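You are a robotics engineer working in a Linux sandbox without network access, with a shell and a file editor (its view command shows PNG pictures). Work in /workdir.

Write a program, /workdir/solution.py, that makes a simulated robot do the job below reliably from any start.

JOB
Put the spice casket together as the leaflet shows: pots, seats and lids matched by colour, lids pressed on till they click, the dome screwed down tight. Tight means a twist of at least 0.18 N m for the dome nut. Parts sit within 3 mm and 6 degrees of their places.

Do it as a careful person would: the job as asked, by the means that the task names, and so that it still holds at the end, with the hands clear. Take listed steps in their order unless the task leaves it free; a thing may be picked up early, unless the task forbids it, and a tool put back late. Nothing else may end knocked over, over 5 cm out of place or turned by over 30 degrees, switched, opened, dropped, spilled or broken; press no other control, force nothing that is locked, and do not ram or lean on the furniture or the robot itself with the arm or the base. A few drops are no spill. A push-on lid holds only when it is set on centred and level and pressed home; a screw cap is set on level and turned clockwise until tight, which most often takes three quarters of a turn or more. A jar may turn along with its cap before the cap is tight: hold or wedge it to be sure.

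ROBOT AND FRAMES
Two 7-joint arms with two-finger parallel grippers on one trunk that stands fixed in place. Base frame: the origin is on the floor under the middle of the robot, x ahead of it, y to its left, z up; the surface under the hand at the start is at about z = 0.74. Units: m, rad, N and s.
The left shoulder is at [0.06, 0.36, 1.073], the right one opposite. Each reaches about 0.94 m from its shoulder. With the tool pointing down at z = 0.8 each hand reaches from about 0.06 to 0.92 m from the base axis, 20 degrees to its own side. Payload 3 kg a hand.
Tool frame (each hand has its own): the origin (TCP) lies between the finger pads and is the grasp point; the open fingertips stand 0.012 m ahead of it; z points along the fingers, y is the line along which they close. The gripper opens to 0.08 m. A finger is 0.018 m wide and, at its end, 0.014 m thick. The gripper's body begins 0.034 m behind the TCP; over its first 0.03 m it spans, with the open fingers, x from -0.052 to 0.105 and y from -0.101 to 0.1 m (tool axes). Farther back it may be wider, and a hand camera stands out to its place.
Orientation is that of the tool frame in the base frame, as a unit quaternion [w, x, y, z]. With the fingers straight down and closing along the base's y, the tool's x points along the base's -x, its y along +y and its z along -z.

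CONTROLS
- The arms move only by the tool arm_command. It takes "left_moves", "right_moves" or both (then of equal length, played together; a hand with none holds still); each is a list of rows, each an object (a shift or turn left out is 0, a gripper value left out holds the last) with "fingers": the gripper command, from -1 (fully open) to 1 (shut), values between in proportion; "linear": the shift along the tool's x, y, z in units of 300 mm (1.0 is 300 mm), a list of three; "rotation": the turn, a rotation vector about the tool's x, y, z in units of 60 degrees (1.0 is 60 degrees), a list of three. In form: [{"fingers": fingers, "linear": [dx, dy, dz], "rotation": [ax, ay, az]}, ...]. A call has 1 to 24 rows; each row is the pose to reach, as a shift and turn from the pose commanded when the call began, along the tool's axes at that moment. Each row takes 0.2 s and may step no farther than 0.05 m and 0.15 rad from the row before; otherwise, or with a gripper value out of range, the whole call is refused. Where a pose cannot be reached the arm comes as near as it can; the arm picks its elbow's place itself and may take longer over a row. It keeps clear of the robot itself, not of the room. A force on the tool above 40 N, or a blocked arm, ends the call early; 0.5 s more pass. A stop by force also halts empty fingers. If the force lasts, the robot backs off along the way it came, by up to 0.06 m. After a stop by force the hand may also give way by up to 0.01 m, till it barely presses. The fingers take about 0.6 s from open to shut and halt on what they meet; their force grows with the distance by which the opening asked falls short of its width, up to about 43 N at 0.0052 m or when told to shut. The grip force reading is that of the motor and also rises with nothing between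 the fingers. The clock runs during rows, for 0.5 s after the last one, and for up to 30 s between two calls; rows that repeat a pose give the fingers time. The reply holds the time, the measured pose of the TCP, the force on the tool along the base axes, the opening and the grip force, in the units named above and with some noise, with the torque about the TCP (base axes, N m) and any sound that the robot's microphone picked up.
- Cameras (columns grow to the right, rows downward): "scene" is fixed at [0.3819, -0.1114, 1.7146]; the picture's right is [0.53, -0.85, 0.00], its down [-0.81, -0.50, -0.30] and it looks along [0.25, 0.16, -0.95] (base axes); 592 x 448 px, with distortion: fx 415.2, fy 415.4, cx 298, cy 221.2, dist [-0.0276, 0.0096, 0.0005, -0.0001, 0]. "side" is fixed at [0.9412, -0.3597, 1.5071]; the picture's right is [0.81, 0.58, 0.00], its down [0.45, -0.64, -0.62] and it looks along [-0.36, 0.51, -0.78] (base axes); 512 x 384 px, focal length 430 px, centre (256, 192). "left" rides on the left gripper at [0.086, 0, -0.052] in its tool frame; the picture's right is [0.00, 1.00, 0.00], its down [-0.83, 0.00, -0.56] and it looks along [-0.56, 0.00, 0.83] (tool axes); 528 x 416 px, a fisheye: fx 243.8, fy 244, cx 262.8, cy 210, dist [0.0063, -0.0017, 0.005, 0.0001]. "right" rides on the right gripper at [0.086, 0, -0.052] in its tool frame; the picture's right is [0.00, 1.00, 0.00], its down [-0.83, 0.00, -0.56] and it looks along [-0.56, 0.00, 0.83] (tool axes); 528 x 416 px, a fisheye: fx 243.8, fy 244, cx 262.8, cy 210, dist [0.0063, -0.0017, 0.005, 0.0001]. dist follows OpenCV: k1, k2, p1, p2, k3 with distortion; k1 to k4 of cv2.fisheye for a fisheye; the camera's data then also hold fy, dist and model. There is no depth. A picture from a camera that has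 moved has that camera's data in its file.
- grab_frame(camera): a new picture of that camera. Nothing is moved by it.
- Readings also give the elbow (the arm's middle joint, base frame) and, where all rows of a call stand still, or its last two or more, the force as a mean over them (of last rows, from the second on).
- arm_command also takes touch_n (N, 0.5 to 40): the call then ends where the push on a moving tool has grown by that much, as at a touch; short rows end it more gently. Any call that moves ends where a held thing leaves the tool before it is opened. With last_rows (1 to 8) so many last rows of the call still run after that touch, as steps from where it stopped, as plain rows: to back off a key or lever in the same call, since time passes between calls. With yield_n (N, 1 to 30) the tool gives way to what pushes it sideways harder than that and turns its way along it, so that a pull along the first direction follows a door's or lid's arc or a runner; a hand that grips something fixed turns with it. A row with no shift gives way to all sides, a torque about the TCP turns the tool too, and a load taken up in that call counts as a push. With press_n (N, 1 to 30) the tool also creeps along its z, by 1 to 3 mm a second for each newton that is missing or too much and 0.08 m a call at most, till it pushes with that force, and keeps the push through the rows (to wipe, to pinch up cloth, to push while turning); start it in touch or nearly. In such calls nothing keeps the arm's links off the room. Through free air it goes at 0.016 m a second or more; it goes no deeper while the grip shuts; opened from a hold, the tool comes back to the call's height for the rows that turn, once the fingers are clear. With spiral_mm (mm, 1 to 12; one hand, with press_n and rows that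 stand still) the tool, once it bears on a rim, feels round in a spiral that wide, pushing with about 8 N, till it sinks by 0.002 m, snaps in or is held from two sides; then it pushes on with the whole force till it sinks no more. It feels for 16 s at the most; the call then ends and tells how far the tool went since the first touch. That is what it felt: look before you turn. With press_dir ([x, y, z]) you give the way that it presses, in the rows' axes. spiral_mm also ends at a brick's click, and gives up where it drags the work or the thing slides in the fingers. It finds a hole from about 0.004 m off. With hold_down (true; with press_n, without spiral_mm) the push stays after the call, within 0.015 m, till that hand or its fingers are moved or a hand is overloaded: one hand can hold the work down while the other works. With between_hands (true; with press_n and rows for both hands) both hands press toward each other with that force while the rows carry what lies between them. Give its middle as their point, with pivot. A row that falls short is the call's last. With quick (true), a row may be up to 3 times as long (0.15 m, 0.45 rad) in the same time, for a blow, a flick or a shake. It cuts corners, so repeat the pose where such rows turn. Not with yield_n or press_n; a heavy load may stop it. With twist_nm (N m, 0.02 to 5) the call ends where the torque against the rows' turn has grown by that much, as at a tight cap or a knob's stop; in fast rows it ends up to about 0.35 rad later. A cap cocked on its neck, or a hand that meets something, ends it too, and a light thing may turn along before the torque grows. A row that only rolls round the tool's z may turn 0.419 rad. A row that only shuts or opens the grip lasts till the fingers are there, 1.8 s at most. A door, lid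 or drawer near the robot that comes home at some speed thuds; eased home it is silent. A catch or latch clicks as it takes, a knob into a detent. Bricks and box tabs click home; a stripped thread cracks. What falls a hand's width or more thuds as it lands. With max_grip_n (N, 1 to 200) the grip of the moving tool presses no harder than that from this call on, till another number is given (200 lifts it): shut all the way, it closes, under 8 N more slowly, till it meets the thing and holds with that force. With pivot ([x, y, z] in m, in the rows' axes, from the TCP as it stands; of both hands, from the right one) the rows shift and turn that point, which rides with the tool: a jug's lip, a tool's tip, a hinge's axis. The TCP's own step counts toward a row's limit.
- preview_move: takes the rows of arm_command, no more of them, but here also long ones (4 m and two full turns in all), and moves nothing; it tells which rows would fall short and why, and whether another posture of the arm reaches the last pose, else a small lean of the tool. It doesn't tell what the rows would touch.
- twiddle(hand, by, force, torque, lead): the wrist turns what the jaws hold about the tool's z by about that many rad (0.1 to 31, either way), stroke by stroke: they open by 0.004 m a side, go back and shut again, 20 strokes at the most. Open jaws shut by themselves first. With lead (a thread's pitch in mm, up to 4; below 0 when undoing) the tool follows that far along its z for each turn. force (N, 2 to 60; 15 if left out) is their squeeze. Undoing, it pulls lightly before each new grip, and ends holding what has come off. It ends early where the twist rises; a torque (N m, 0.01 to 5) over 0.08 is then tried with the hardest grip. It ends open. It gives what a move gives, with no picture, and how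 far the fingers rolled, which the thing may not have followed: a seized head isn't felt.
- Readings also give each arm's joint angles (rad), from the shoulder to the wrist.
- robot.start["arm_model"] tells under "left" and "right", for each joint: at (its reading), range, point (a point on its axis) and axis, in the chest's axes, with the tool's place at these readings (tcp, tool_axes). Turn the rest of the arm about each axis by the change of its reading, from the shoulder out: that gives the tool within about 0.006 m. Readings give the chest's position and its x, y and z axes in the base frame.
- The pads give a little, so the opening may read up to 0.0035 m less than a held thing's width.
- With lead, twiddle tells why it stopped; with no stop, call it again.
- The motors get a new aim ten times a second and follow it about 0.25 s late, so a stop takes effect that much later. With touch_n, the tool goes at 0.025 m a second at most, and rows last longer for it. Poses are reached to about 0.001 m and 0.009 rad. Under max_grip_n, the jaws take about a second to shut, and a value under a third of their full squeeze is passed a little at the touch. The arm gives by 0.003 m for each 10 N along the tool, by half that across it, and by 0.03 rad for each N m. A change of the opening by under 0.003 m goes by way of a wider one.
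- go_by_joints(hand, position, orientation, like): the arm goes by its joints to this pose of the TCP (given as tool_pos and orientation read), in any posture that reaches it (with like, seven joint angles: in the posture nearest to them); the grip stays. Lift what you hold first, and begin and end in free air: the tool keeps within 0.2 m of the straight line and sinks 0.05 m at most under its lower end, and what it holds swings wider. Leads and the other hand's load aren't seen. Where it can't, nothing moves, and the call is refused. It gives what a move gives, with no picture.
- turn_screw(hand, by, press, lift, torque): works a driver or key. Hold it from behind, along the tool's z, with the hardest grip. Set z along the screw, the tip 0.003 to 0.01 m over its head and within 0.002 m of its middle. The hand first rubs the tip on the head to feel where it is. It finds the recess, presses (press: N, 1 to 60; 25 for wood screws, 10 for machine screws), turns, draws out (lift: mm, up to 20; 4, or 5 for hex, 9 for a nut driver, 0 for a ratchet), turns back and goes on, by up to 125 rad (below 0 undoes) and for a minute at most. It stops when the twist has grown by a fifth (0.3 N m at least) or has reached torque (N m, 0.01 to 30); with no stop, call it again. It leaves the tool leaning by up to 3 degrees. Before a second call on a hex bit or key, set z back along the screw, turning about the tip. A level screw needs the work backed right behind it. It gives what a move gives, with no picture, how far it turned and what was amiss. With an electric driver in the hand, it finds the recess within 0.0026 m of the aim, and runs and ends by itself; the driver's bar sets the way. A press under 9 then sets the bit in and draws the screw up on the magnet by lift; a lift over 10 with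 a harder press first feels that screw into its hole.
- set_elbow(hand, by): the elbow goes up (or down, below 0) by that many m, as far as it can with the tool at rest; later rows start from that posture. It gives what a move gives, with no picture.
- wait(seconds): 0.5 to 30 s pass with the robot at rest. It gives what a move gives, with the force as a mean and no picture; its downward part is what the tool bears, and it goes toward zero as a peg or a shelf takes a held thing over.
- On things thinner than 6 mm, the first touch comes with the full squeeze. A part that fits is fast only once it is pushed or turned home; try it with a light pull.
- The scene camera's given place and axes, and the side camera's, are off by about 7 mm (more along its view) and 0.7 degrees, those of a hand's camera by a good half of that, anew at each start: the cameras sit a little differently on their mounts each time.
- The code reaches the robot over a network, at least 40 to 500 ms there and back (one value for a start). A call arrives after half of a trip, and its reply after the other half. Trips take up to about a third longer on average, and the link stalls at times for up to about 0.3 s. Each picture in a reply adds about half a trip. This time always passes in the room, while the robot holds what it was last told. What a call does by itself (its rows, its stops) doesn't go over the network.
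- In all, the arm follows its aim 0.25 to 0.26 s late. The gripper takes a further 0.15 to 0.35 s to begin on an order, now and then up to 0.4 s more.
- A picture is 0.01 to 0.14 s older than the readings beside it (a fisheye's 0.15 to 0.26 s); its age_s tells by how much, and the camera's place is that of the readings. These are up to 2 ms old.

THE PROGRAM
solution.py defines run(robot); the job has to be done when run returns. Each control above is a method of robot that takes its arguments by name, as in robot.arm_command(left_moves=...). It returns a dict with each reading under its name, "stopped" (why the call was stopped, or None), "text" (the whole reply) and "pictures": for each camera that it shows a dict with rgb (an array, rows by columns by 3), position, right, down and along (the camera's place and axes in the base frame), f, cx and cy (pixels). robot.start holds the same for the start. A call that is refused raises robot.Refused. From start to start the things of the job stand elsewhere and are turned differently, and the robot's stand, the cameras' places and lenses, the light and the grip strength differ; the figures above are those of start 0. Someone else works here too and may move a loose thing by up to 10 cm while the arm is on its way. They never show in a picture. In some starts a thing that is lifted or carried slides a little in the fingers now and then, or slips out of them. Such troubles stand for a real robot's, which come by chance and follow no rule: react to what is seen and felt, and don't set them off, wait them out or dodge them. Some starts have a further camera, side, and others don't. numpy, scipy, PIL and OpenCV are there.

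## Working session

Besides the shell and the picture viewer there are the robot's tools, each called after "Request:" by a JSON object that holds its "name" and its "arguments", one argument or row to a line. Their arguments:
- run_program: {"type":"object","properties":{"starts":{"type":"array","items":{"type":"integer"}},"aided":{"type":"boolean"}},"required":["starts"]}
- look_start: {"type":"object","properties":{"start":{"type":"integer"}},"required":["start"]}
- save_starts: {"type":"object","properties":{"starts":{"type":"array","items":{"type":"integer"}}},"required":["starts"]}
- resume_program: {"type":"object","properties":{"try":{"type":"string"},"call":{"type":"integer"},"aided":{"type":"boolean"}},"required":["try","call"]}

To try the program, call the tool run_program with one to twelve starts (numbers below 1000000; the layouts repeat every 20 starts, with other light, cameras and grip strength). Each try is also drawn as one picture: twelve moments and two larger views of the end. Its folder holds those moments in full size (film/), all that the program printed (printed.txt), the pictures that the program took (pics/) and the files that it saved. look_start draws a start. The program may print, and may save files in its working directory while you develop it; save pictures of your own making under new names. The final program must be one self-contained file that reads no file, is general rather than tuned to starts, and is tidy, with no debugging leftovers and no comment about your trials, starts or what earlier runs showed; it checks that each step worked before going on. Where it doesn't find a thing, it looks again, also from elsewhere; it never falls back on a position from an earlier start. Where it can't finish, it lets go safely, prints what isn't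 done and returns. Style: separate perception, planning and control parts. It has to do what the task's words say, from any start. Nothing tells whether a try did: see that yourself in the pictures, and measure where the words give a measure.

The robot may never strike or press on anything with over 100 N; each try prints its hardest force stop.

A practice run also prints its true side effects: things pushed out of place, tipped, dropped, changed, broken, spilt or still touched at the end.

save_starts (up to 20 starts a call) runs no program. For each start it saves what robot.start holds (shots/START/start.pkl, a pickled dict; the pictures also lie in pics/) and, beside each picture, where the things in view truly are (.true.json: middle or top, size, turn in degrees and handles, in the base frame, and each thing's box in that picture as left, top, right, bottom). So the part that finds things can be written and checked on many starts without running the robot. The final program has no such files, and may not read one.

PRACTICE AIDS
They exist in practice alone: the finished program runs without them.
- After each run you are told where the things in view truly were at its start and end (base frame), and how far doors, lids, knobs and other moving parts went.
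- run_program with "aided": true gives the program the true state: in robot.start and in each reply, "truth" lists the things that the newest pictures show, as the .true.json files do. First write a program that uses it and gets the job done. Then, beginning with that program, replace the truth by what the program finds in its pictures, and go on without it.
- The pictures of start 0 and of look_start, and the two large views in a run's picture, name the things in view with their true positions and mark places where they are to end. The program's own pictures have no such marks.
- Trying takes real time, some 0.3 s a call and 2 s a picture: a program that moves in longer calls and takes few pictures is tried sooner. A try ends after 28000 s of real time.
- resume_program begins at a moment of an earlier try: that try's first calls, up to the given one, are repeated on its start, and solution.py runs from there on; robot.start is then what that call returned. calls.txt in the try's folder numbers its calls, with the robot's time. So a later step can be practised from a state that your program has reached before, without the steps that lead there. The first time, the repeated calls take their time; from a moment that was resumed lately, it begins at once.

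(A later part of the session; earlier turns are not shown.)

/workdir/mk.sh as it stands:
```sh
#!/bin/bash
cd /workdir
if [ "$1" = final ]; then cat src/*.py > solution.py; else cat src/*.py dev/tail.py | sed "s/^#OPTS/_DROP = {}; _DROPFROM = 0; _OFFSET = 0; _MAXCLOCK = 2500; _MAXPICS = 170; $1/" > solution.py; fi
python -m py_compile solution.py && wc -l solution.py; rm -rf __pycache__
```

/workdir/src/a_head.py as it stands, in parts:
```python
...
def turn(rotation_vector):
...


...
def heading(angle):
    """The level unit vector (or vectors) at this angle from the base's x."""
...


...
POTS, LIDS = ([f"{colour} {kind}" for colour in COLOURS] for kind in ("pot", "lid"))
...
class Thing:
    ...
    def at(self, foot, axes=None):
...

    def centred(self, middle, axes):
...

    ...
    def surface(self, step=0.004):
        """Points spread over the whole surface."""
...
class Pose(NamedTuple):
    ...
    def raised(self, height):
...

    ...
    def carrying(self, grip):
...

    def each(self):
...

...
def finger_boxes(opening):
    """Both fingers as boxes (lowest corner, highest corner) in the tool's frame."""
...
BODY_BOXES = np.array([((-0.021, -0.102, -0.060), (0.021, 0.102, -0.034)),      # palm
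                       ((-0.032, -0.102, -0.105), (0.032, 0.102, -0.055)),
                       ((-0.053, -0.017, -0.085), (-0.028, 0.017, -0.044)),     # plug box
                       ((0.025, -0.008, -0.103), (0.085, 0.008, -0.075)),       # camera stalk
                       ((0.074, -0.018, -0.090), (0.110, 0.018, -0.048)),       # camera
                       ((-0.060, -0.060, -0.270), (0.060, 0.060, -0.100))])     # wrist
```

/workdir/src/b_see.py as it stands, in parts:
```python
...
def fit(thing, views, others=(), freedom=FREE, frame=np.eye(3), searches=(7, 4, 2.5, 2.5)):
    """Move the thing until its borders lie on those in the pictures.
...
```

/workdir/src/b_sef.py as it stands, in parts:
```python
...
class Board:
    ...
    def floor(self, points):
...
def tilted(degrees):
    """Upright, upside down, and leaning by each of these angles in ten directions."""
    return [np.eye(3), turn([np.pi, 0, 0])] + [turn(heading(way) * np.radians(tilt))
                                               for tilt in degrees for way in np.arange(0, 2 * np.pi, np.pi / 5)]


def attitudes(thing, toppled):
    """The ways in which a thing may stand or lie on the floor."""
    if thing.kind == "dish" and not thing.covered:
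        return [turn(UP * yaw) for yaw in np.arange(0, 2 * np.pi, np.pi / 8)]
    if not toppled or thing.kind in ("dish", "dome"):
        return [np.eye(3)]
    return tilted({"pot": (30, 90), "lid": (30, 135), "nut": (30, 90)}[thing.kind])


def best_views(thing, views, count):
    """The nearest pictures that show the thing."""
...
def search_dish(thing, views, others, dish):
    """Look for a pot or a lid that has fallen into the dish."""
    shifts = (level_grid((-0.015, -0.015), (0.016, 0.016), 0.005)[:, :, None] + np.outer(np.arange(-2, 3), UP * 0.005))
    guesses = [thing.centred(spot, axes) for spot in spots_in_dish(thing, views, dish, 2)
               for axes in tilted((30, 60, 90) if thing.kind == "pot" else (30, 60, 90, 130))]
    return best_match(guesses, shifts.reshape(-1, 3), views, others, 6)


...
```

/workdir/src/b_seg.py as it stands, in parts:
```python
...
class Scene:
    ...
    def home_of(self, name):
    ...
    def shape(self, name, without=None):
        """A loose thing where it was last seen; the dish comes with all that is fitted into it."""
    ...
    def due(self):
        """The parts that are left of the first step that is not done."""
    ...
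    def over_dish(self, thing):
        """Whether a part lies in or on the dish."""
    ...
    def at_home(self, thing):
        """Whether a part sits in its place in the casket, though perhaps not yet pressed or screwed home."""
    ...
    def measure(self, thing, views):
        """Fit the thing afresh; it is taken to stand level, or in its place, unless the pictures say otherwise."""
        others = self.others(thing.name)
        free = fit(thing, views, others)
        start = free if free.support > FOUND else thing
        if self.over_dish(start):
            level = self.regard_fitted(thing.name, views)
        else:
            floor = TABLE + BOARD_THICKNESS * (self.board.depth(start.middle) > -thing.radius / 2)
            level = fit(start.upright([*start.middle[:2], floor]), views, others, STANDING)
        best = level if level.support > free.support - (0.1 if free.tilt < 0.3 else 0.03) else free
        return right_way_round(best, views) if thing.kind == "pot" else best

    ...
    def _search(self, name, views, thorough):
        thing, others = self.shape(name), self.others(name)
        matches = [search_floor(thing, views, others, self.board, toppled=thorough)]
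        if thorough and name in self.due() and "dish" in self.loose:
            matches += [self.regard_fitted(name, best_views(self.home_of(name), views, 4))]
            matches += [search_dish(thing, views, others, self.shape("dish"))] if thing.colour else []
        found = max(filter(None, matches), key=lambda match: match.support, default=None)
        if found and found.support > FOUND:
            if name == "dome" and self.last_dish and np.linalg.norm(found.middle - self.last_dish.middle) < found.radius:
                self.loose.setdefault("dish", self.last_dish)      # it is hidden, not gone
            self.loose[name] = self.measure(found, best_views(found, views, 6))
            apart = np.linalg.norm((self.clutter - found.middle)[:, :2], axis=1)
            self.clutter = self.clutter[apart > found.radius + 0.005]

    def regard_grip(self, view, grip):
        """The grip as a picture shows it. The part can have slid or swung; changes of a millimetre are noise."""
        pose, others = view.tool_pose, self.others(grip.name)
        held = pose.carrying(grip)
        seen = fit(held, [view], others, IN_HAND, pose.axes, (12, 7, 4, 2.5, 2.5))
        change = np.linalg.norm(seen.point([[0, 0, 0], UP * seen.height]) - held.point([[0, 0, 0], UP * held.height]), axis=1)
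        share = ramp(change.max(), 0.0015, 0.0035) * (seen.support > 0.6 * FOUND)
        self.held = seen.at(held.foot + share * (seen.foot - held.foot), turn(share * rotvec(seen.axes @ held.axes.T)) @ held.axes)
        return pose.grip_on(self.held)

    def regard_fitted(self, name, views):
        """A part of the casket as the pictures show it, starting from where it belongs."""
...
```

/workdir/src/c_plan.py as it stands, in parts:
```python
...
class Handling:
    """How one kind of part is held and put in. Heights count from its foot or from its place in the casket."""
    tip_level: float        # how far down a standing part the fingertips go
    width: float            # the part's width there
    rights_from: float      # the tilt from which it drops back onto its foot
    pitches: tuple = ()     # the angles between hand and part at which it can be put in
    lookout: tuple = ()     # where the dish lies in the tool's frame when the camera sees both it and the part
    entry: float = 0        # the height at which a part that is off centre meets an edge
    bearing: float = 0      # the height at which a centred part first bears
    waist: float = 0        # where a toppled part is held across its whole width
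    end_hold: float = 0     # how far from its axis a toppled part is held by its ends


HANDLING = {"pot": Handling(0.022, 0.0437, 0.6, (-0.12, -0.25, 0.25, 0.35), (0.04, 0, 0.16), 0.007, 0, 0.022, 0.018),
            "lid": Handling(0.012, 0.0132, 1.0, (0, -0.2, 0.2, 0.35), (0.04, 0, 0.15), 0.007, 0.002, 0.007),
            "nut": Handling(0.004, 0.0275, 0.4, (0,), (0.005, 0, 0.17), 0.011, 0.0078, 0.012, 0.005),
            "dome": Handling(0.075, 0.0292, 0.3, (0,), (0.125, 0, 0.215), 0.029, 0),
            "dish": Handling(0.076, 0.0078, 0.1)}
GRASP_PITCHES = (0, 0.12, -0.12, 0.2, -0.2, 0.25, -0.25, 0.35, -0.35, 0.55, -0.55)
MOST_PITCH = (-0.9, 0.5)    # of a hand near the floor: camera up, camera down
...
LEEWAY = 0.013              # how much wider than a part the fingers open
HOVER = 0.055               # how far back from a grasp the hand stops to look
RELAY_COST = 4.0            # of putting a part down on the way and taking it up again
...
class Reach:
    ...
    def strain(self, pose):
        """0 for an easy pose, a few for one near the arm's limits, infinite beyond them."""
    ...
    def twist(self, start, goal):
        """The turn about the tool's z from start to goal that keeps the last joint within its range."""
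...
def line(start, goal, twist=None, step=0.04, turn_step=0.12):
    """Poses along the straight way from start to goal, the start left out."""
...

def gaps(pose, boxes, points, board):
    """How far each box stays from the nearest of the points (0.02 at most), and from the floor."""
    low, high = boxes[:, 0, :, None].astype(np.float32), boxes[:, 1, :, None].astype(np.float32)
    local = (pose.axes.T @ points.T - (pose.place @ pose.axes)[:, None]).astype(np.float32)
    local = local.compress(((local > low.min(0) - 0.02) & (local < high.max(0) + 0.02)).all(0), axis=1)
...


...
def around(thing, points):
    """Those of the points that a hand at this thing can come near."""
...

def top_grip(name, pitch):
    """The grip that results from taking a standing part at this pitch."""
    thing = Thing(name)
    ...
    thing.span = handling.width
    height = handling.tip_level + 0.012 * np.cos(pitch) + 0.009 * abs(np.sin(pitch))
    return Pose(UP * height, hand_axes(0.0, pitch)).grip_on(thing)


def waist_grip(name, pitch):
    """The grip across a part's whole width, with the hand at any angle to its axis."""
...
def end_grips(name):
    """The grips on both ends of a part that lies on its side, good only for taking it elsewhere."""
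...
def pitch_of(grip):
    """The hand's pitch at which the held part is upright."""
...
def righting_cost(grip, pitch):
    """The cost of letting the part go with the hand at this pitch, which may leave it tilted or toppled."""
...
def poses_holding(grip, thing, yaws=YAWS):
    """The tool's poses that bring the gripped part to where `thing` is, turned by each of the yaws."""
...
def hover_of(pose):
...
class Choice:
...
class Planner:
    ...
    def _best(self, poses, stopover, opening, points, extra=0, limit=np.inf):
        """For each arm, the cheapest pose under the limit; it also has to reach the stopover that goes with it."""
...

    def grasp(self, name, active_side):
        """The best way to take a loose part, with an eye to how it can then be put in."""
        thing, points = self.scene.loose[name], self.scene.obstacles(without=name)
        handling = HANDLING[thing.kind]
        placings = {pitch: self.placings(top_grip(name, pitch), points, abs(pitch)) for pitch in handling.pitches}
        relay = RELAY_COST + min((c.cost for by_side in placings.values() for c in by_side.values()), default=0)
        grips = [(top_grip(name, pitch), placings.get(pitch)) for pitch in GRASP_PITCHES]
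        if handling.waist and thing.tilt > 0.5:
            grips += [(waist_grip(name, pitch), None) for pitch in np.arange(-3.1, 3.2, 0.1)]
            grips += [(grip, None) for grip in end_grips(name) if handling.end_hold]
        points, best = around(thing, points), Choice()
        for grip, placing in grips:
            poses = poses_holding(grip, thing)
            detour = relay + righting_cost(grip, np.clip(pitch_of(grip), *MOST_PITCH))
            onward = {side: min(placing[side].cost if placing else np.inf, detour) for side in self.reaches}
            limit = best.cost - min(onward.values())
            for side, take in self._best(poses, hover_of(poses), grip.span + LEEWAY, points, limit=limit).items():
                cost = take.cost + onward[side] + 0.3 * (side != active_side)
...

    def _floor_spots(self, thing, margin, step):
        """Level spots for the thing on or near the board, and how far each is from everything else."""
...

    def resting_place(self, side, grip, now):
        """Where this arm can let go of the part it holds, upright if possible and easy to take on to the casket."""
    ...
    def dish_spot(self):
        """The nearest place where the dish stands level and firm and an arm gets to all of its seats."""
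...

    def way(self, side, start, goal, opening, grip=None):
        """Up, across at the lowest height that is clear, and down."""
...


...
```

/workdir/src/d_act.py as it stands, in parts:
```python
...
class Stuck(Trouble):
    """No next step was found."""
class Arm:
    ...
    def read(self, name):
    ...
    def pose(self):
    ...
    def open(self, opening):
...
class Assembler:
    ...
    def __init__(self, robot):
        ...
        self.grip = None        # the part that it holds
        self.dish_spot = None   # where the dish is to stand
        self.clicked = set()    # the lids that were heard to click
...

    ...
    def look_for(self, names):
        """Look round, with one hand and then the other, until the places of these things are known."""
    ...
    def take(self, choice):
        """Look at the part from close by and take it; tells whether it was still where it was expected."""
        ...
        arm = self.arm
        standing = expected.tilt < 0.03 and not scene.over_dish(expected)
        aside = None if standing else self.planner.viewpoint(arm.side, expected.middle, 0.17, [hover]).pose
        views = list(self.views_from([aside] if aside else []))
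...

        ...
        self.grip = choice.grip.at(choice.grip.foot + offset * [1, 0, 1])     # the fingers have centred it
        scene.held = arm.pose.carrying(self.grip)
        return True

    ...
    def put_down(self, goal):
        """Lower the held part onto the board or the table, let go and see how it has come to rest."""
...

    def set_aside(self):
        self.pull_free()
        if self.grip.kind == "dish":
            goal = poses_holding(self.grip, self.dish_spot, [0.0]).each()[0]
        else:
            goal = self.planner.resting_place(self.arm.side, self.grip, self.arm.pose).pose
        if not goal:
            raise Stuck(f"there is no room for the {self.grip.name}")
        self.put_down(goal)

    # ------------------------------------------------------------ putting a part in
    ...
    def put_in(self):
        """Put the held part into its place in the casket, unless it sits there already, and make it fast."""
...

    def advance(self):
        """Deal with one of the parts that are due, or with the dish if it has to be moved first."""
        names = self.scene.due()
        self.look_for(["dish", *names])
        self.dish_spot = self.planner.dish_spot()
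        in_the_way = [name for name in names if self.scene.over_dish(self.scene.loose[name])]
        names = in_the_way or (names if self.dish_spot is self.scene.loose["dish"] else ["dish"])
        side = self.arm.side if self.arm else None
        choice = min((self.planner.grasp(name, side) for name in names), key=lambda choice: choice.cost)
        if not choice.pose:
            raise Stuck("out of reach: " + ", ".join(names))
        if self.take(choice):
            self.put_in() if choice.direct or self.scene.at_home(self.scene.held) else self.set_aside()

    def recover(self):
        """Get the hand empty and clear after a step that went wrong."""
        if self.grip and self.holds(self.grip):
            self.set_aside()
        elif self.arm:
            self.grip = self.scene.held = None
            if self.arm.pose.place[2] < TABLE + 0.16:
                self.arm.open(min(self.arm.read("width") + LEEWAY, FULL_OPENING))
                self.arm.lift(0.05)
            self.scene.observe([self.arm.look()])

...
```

```bash
cd /workdir && python - <<'E'
p='src/b_sef.py'; s=open(p).read()
s=s.replace('''    """Upright, upside down, and leaning by each of these angles in ten directions."""
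    return [np.eye(3), turn([np.pi, 0, 0])] + [turn(heading(way) * np.radians(tilt))
                                               for tilt in degrees for way in np.arange(0, 2 * np.pi, np.pi / 5)]
''','''    """Attitudes that lean by each of these angles, in ten directions where that makes a difference."""
    return [turn(heading(way) * np.radians(tilt))
            for tilt in degrees for way in (np.arange(0, 2 * np.pi, np.pi / 5) if tilt % 180 else [0.0])]
''')
s=s.replace('''tilted({"pot": (30, 90), "lid": (30, 135), "nut": (30, 90)}[thing.kind])''','''tilted({"pot": (0, 30, 90, 180), "lid": (0, 30, 135), "nut": (0, 30, 90)}[thing.kind])''')
s=s.replace('''tilted((30, 60, 90) if thing.kind == "pot" else (30, 60, 90, 130))''','''tilted((0, 30, 60, 90) if thing.kind == "pot" else (0, 30, 60, 90, 130))''')
s=s.replace('''    if not toppled or thing.kind in ("dish", "dome"):
        return [np.eye(3)]
    return tilted({''','''    if not toppled or thing.kind == "dish":
        return [np.eye(3)]
    return tilted({"dome": (0, 20), ''')
open(p,'w').write(s)

p='src/b_seg.py'; s=open(p).read()
s=s.replace('''        free = fit(thing, views, others)
        start =''','''        lying = tilted([90]) if thing.kind == "nut" else []     # the nut is almost a ball
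        starts = [thing] + [thing.centred(thing.middle, axes) for axes in lying]
        free = max((fit(start, views, others) for start in starts), key=lambda match: match.support)
        start =''')
s=s.replace('''        if thorough and name in self.due() and "dish" in self.loose:
            matches += [self.regard_fitted(name, best_views(self.home_of(name), views, 4))]
            matches += [search_dish(thing, views, others, self.shape("dish"))] if thing.colour else []
''','''        if thorough and "dish" in self.loose:
            if name in self.due():
                matches.append(self.regard_fitted(name, best_views(self.home_of(name), views, 4)))
            if thing.colour:
                matches.append(search_dish(thing, views, others, self.shape("dish")))
''')
s=s.replace('''    def regard_grip(''','''    def unfit(self, name):
        """Count a part of the casket as loose again, where it is."""
        self.fitted.remove(name)
        self.loose[name] = self.home_of(name)

    def regard_grip(''')
open(p,'w').write(s)

p='src/c_plan.py'; s=open(p).read()
s=s.replace('''    tip_level: float        # how far down a standing part the fingertips go
''','''    tip_levels: tuple       # how far down a standing part the fingertips go: as a rule, and where room is short
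''')
s=s.replace('Handling(0.022,','Handling((0.022, 0.028),').replace('Handling(0.012,','Handling((0.012, 0.015),').replace('Handling(0.004,','Handling((0.004, 0.0137),').replace('Handling(0.075,','Handling((0.075,),').replace('Handling(0.076,','Handling((0.076,),')
s=s.replace('''def top_grip(name, pitch):''','''def top_grip(name, pitch, shallow=False):''').replace("height = handling.tip_level + 0.012","height = handling.tip_levels[-1 if shallow else 0] + 0.012")
s=s.replace('''    def grasp(self, name, active_side):
        """The best way to take a loose part, with an eye to how it can then be put in."""
        thing, points = self.scene.loose[name], self.scene.obstacles(without=name)
        handling = HANDLING[thing.kind]
        placings = {pitch: self.placings(top_grip(name, pitch), points, abs(pitch)) for pitch in handling.pitches}
''','''    def grasp(self, thing, active_side, spot=None):
        """The best way to take a thing, with an eye to how it then gets into the casket or to the given spot."""
        name, points, handling = thing.name, self.scene.obstacles(without=thing.name), HANDLING[thing.kind]
        pitches = handling.pitches if name in self.scene.due() else ()
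        placings = {pitch: self.placings(top_grip(name, pitch), points, abs(pitch)) for pitch in pitches}
''')
s=s.replace('''        grips = [(top_grip(name, pitch), placings.get(pitch)) for pitch in GRASP_PITCHES]
        if handling.waist and thing.tilt > 0.5:
            grips += [(waist_grip(name, pitch), None) for pitch in np.arange(-3.1, 3.2, 0.1)]
            grips += [(grip, None) for grip in end_grips(name) if handling.end_hold]
        points, best = around(thing, points), Choice()
        for grip, placing in grips:
            poses = poses_holding(grip, thing)
            detour = relay + righting_cost(grip, np.clip(pitch_of(grip), *MOST_PITCH))
''','''        grips = [(top_grip(name, pitch), placings.get(pitch), 0) for pitch in GRASP_PITCHES]
        grips += [(top_grip(name, pitch, shallow=True), None, 2) for pitch in GRASP_PITCHES]
        if handling.waist and thing.tilt > 0.5:
            grips += [(waist_grip(name, pitch), None, 0) for pitch in np.arange(-3.1, 3.2, 0.1)]
            grips += [(grip, None, 0) for grip in end_grips(name) if handling.end_hold]
        points, best = around(thing, points), Choice()
        for grip, placing, weakness in grips:
            poses = poses_holding(grip, thing)
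            stopover = poses_holding(grip, spot).raised(0.025) if spot else hover_of(poses)
            detour = relay + weakness + righting_cost(grip, np.clip(pitch_of(grip), *MOST_PITCH))
''')
s=s.replace("self._best(poses, hover_of(poses), grip.span + LEEWAY, points, limit=limit)","self._best(poses, stopover, grip.span + LEEWAY, points, limit=limit)")
s=s.replace('''    def _floor_spots(''','''    def clearing(self, names, active_side):
        """The grasp on the nearest small part that may be what keeps the hand from one of these."""
        scene = self.scene
        movable = [thing for thing in scene.loose.values() if thing.radius < 0.03 and thing.name not in names]
        movable += [scene.home_of(pot) for pot, lid in zip(POTS, LIDS) if pot in scene.fitted and lid not in scene.fitted]

        def distance(thing):
            return min(np.linalg.norm(thing.middle - scene.loose[name].middle) for name in names)

        choices = (self.grasp(thing, active_side) for thing in sorted(movable, key=distance) if distance(thing) < 0.085)
        return next((choice for choice in choices if choice.pose), Choice())

    def _floor_spots(''')
a=s.index('    def way('); b=s.index('PARK = ')
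s=s[:a]+'''    def _skyline(self, points):
        """The height above which a point of the hand passes well clear of everything, at each of these places."""
        def cells(places):
            return tuple(np.moveaxis(np.clip((places[..., :2] + 1.5) / 0.005, 0, 599).astype(int), -1, 0))

        obstacles, tops = self.scene.obstacles(), np.zeros((600, 600))
        np.maximum.at(tops, cells(obstacles), obstacles[:, 2] + 0.012)
        return np.maximum(ndimage.maximum_filter(tops, 7)[cells(points)], self.scene.board.floor(points) + FLOOR_GAP)

    def way(self, side, start, goal, opening, grip=None):
        """The straight way, raised where it has to be. A part is carried slowly and no higher than need be."""
        step = 0.02 if grip else 0.035
        poses = [start] + line(start, goal, self.reaches[side].twist(start, goal), step)
        hand = np.vstack([box_points(box) for box in (*finger_boxes(opening), *BODY_BOXES)] + ([grip.surface()] if grip else []))
        points = np.array([pose.place + hand @ pose.axes.T for pose in poses])
        heights = np.array([pose.place[2] for pose in poses])
        clear = heights + (self._skyline(points) - points[..., 2]).max(1)
        clear = np.maximum(clear, heights.min() if grip else heights)
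        clear = np.minimum(np.maximum.accumulate(clear), np.maximum.accumulate(clear[::-1])[::-1])      # no dips
        rises = ndimage.maximum_filter1d(clear, 3) - heights
        corners = [start] + [pose.raised(rise) for pose, rise in zip(poses, rises)] + [goal]
        return [pose for a, b in zip(corners, corners[1:]) for pose in line(a, b, step=0.04, turn_step=0.13)]


'''+s[b:]
s=s.replace('''HOVER = 0.055 ''','''FLOOR_GAP = 0.04            # how high the hand travels over bare floor: a small part may have been put there
HOVER = 0.055 ''')
s=s.replace('''def gaps(''','''def box_points(box, step=0.012):
    """A lattice of points that fills a box."""
    sides = [np.linspace(low, high, 2 + int((high - low) / step)) for low, high in zip(*box)]
    return np.stack(np.meshgrid(*sides), -1).reshape(-1, 3)


def gaps(''')
open(p,'w').write(s)

p='src/d_act.py'; s=open(p).read()
s=s.replace('''        standing = expected.tilt < 0.03 and not scene.over_dish(expected)
''','''        standing = expected.tilt < 0.03 and not scene.over_dish(expected) and expected.kind != "nut"
''')
s=s.replace('''        scene.held = arm.pose.carrying(self.grip)
        return True''','''        scene.held, self.taken_at = arm.pose.carrying(self.grip), arm.pose
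        return True''')
s=s.replace('''        self.dish_spot = None   # where''','''        self.taken_at = None    # the pose in which it took that part
        self.dish_spot = None   # where''')
s=s.replace('''        if self.grip.kind == "dish":
            goal = poses_holding(self.grip, self.dish_spot, [0.0]).each()[0]
        else:
            goal = self.planner.resting_place(self.arm.side, self.grip, self.arm.pose).pose
        if not goal:
            raise Stuck(f"there is no room for the {self.grip.name}")
        self.put_down(goal)
''','''        if self.grip.kind == "dish":
            goal = poses_holding(self.grip, self.dish_spot, [0.0]).each()[0]
        else:
            goal = self.planner.resting_place(self.arm.side, self.grip, self.arm.pose).pose
        self.put_down(goal if goal and np.isfinite(self.arm.reach.strain(goal)) else self.taken_at)
''').replace('''    def set_aside(self):
''','''    def set_aside(self):
        """Put the held part down where it is best dealt with next, or else back where it was."""
''')
a=s.index('    def advance'); b=s.index('    def recover')
s=s[:a]+'''    def advance(self):
        """Deal with one part: first with any that lies in the dish, then with the dish, then with one that is due."""
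        scene, planner = self.scene, self.planner
        self.look_for(["dish", *scene.due()])
        self.dish_spot = planner.dish_spot()
        names = [name for name, thing in scene.loose.items() if scene.over_dish(thing)]
        spot = None if names or self.dish_spot is scene.loose["dish"] else self.dish_spot
        names = names or (["dish"] if spot else scene.due())
        side = self.arm.side if self.arm else None
        choice = min((planner.grasp(scene.loose[name], side, spot) for name in names), key=lambda choice: choice.cost)
        if choice.pose:
            if self.take(choice):
                self.put_in() if choice.direct or scene.at_home(scene.held) else self.set_aside()
            return
        choice = planner.clearing(names, side)
        if not choice.pose:
            raise Stuck("out of reach: " + ", ".join(names))
        if choice.grip.name in scene.fitted:
            scene.unfit(choice.grip.name)
        if self.take(choice):
            self.set_aside()

'''+s[b:]
open(p,'w').write(s)
E
./mk.sh; ls data; cat dev/s3.py
```

```text
1908 solution.py
21.pkl
22.pkl
24.pkl
25.pkl
26.pkl
27.pkl
28.pkl
30.pkl
31.pkl
32.pkl
36.pkl
37.pkl
38.pkl
39.pkl
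cal21.pk
cal22.pk
cal24.pk
cal25.pk
cal26.pk
cal27.pk
cal28.pk
cal30.pk
cal31.pk
cal32.pk
cal36.pk
cal37.pk
cal38.pk
cal39.pk
fit21.pk
fit22.pk
fit24.pk
fit25.pk
fit26.pk
fit27.pk
fit28.pk
fit30.pk
fit31.pk
fit32.pk
fit36.pk
fit37.pk
fit38.pk
fit39.pk
scene21.pk
scene22.pk
scene24.pk
scene25.pk
scene26.pk
scene27.pk
scene30.pk
scene31.pk
scene32.pk
scene36.pk
scene37.pk
scene38.pk
scene39.pk
shares.pk
from lib import *
start=pickle.load(open('shots/0/start.pkl','rb'))
for s in map(int,sys.argv[1:]):
    f=f'data/scene{s}.pk'
    if not os.path.exists(f):
        L,V=load(s); T=truth(L); C=[v for v,e in zip(V,L) if e['tag']=='cal']
        S=Scene(find_board(C)); S.observe(C); S.clutter=find_clutter(C,S.others(None),S.board)
        print(s,'missing',S.missing(),[(n,round(np.degrees(t.tilt)),T[n].true_tilt) for n,t in S.loose.items() if t.tilt>0.01 or T[n].true_tilt>1])
        pickle.dump((vars(S.board),{n:(t.foot,t.axes) for n,t in S.loose.items()},S.clutter),open(f,'wb'))
    b,lo,cl=pickle.load(open(f,'rb')); S=Scene(Board(**b)); S.loose={n:Thing(n,*p) for n,p in lo.items()}; S.clutter=cl
    P=Planner(S,{sd:Reach(sd,start) for sd in('left','right')}); t0=time.time()
    d=P.dish_spot(); out=f'{s} dish shift {np.linalg.norm((d.foot-S.loose["dish"].foot)[:2])*1000:.0f}'; S.loose['dish']=d; side='left'
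    for step in STEPS:
        todo=list(step)
        while todo:
            c=min((P.grasp(n,side) for n in todo),key=lambda c:c.cost); n=c.grip.name; side=c.side; g=c.grip; pit=np.arctan2(g.axis[0],-g.axis[2])
            out+=f' | {n[0]+n[-3:-1]} {side[0]}{c.cost:.1f}'+(f' p{pit:.2f}' if abs(pit)>0.01 else '')
            if not c.direct:
                del S.loose[n]; r=P.resting_place(side,g,c.pose); S.loose[n]=t=r.pose.carrying(g); out+=f' RELAY {t.foot[:2]} {r.cost:.1f}'
            else: del S.loose[n]; S.fitted.append(n); todo.remove(n)
            if len(out)>900: break
    print(out,f'{time.time()-t0:.0f}s')
```

```bash
cd /workdir; ls; ls runs | tail -20; wc -l src/*.py dev/*.py; cat mk.sh
```

```text
data
dev
mk.sh
mont.py
pics
pr.sh
runs
sheet.py
shots
solution.py
src
start0
tab.py
v
012_start51
012_start53
013_start53
013_start62
013_start63
013_start64
013_start65
013_start66
014_start53
014_start62
014_start63
014_start64
014_start65
014_start66
015_start67
015_start68
015_start69
015_start70
015_start71
015_start72
   259 src/a_head.py
   325 src/b_see.py
   175 src/b_sef.py
   163 src/b_seg.py
   364 src/c_plan.py
   537 src/d_act.py
    93 dev/base.py
    13 dev/c1.py
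    23 dev/c2.py
    51 dev/cam.py
    25 dev/e1.py
    17 dev/e2.py
    37 dev/e3.py
    42 dev/e4.py
    22 dev/e5.py
    33 dev/e6.py
    23 dev/e7.py
    22 dev/e8.py
    29 dev/g1.py
    19 dev/h1.py
     7 dev/h2.py
    17 dev/k1.py
    63 dev/lib.py
    27 dev/m1.py
    25 dev/meas.py
    31 dev/n1.py
    30 dev/p1.py
    25 dev/p10.py
    12 dev/p2.py
    15 dev/p3.py
     9 dev/p4.py
     8 dev/p5.py
    18 dev/p6.py
    23 dev/p7.py
    11 dev/p8.py
    33 dev/p9.py
     9 dev/prep.py
     8 dev/prof.py
    34 dev/q1.py
    23 dev/s1.py
    20 dev/s2.py
    22 dev/s3.py
    14 dev/s4.py
     9 dev/t1.py
    62 dev/t2.py
     9 dev/t3.py
     9 dev/t4.py
    42 dev/t5.py
    13 dev/t6.py
    85 dev/tail.py
    16 dev/v1.py
    11 dev/v2.py
    16 dev/v3.py
  3028 total
#!/bin/bash
cd /workdir
if [ "$1" = final ]; then cat src/*.py > solution.py; else cat src/*.py dev/tail.py | sed "s/^#OPTS/_DROP = {}; _DROPFROM = 0; _OFFSET = 0; _MAXCLOCK = 2500; _MAXPICS = 170; $1/" > solution.py; fi
python -m py_compile solution.py && wc -l solution.py; rm -rf __pycache__
```

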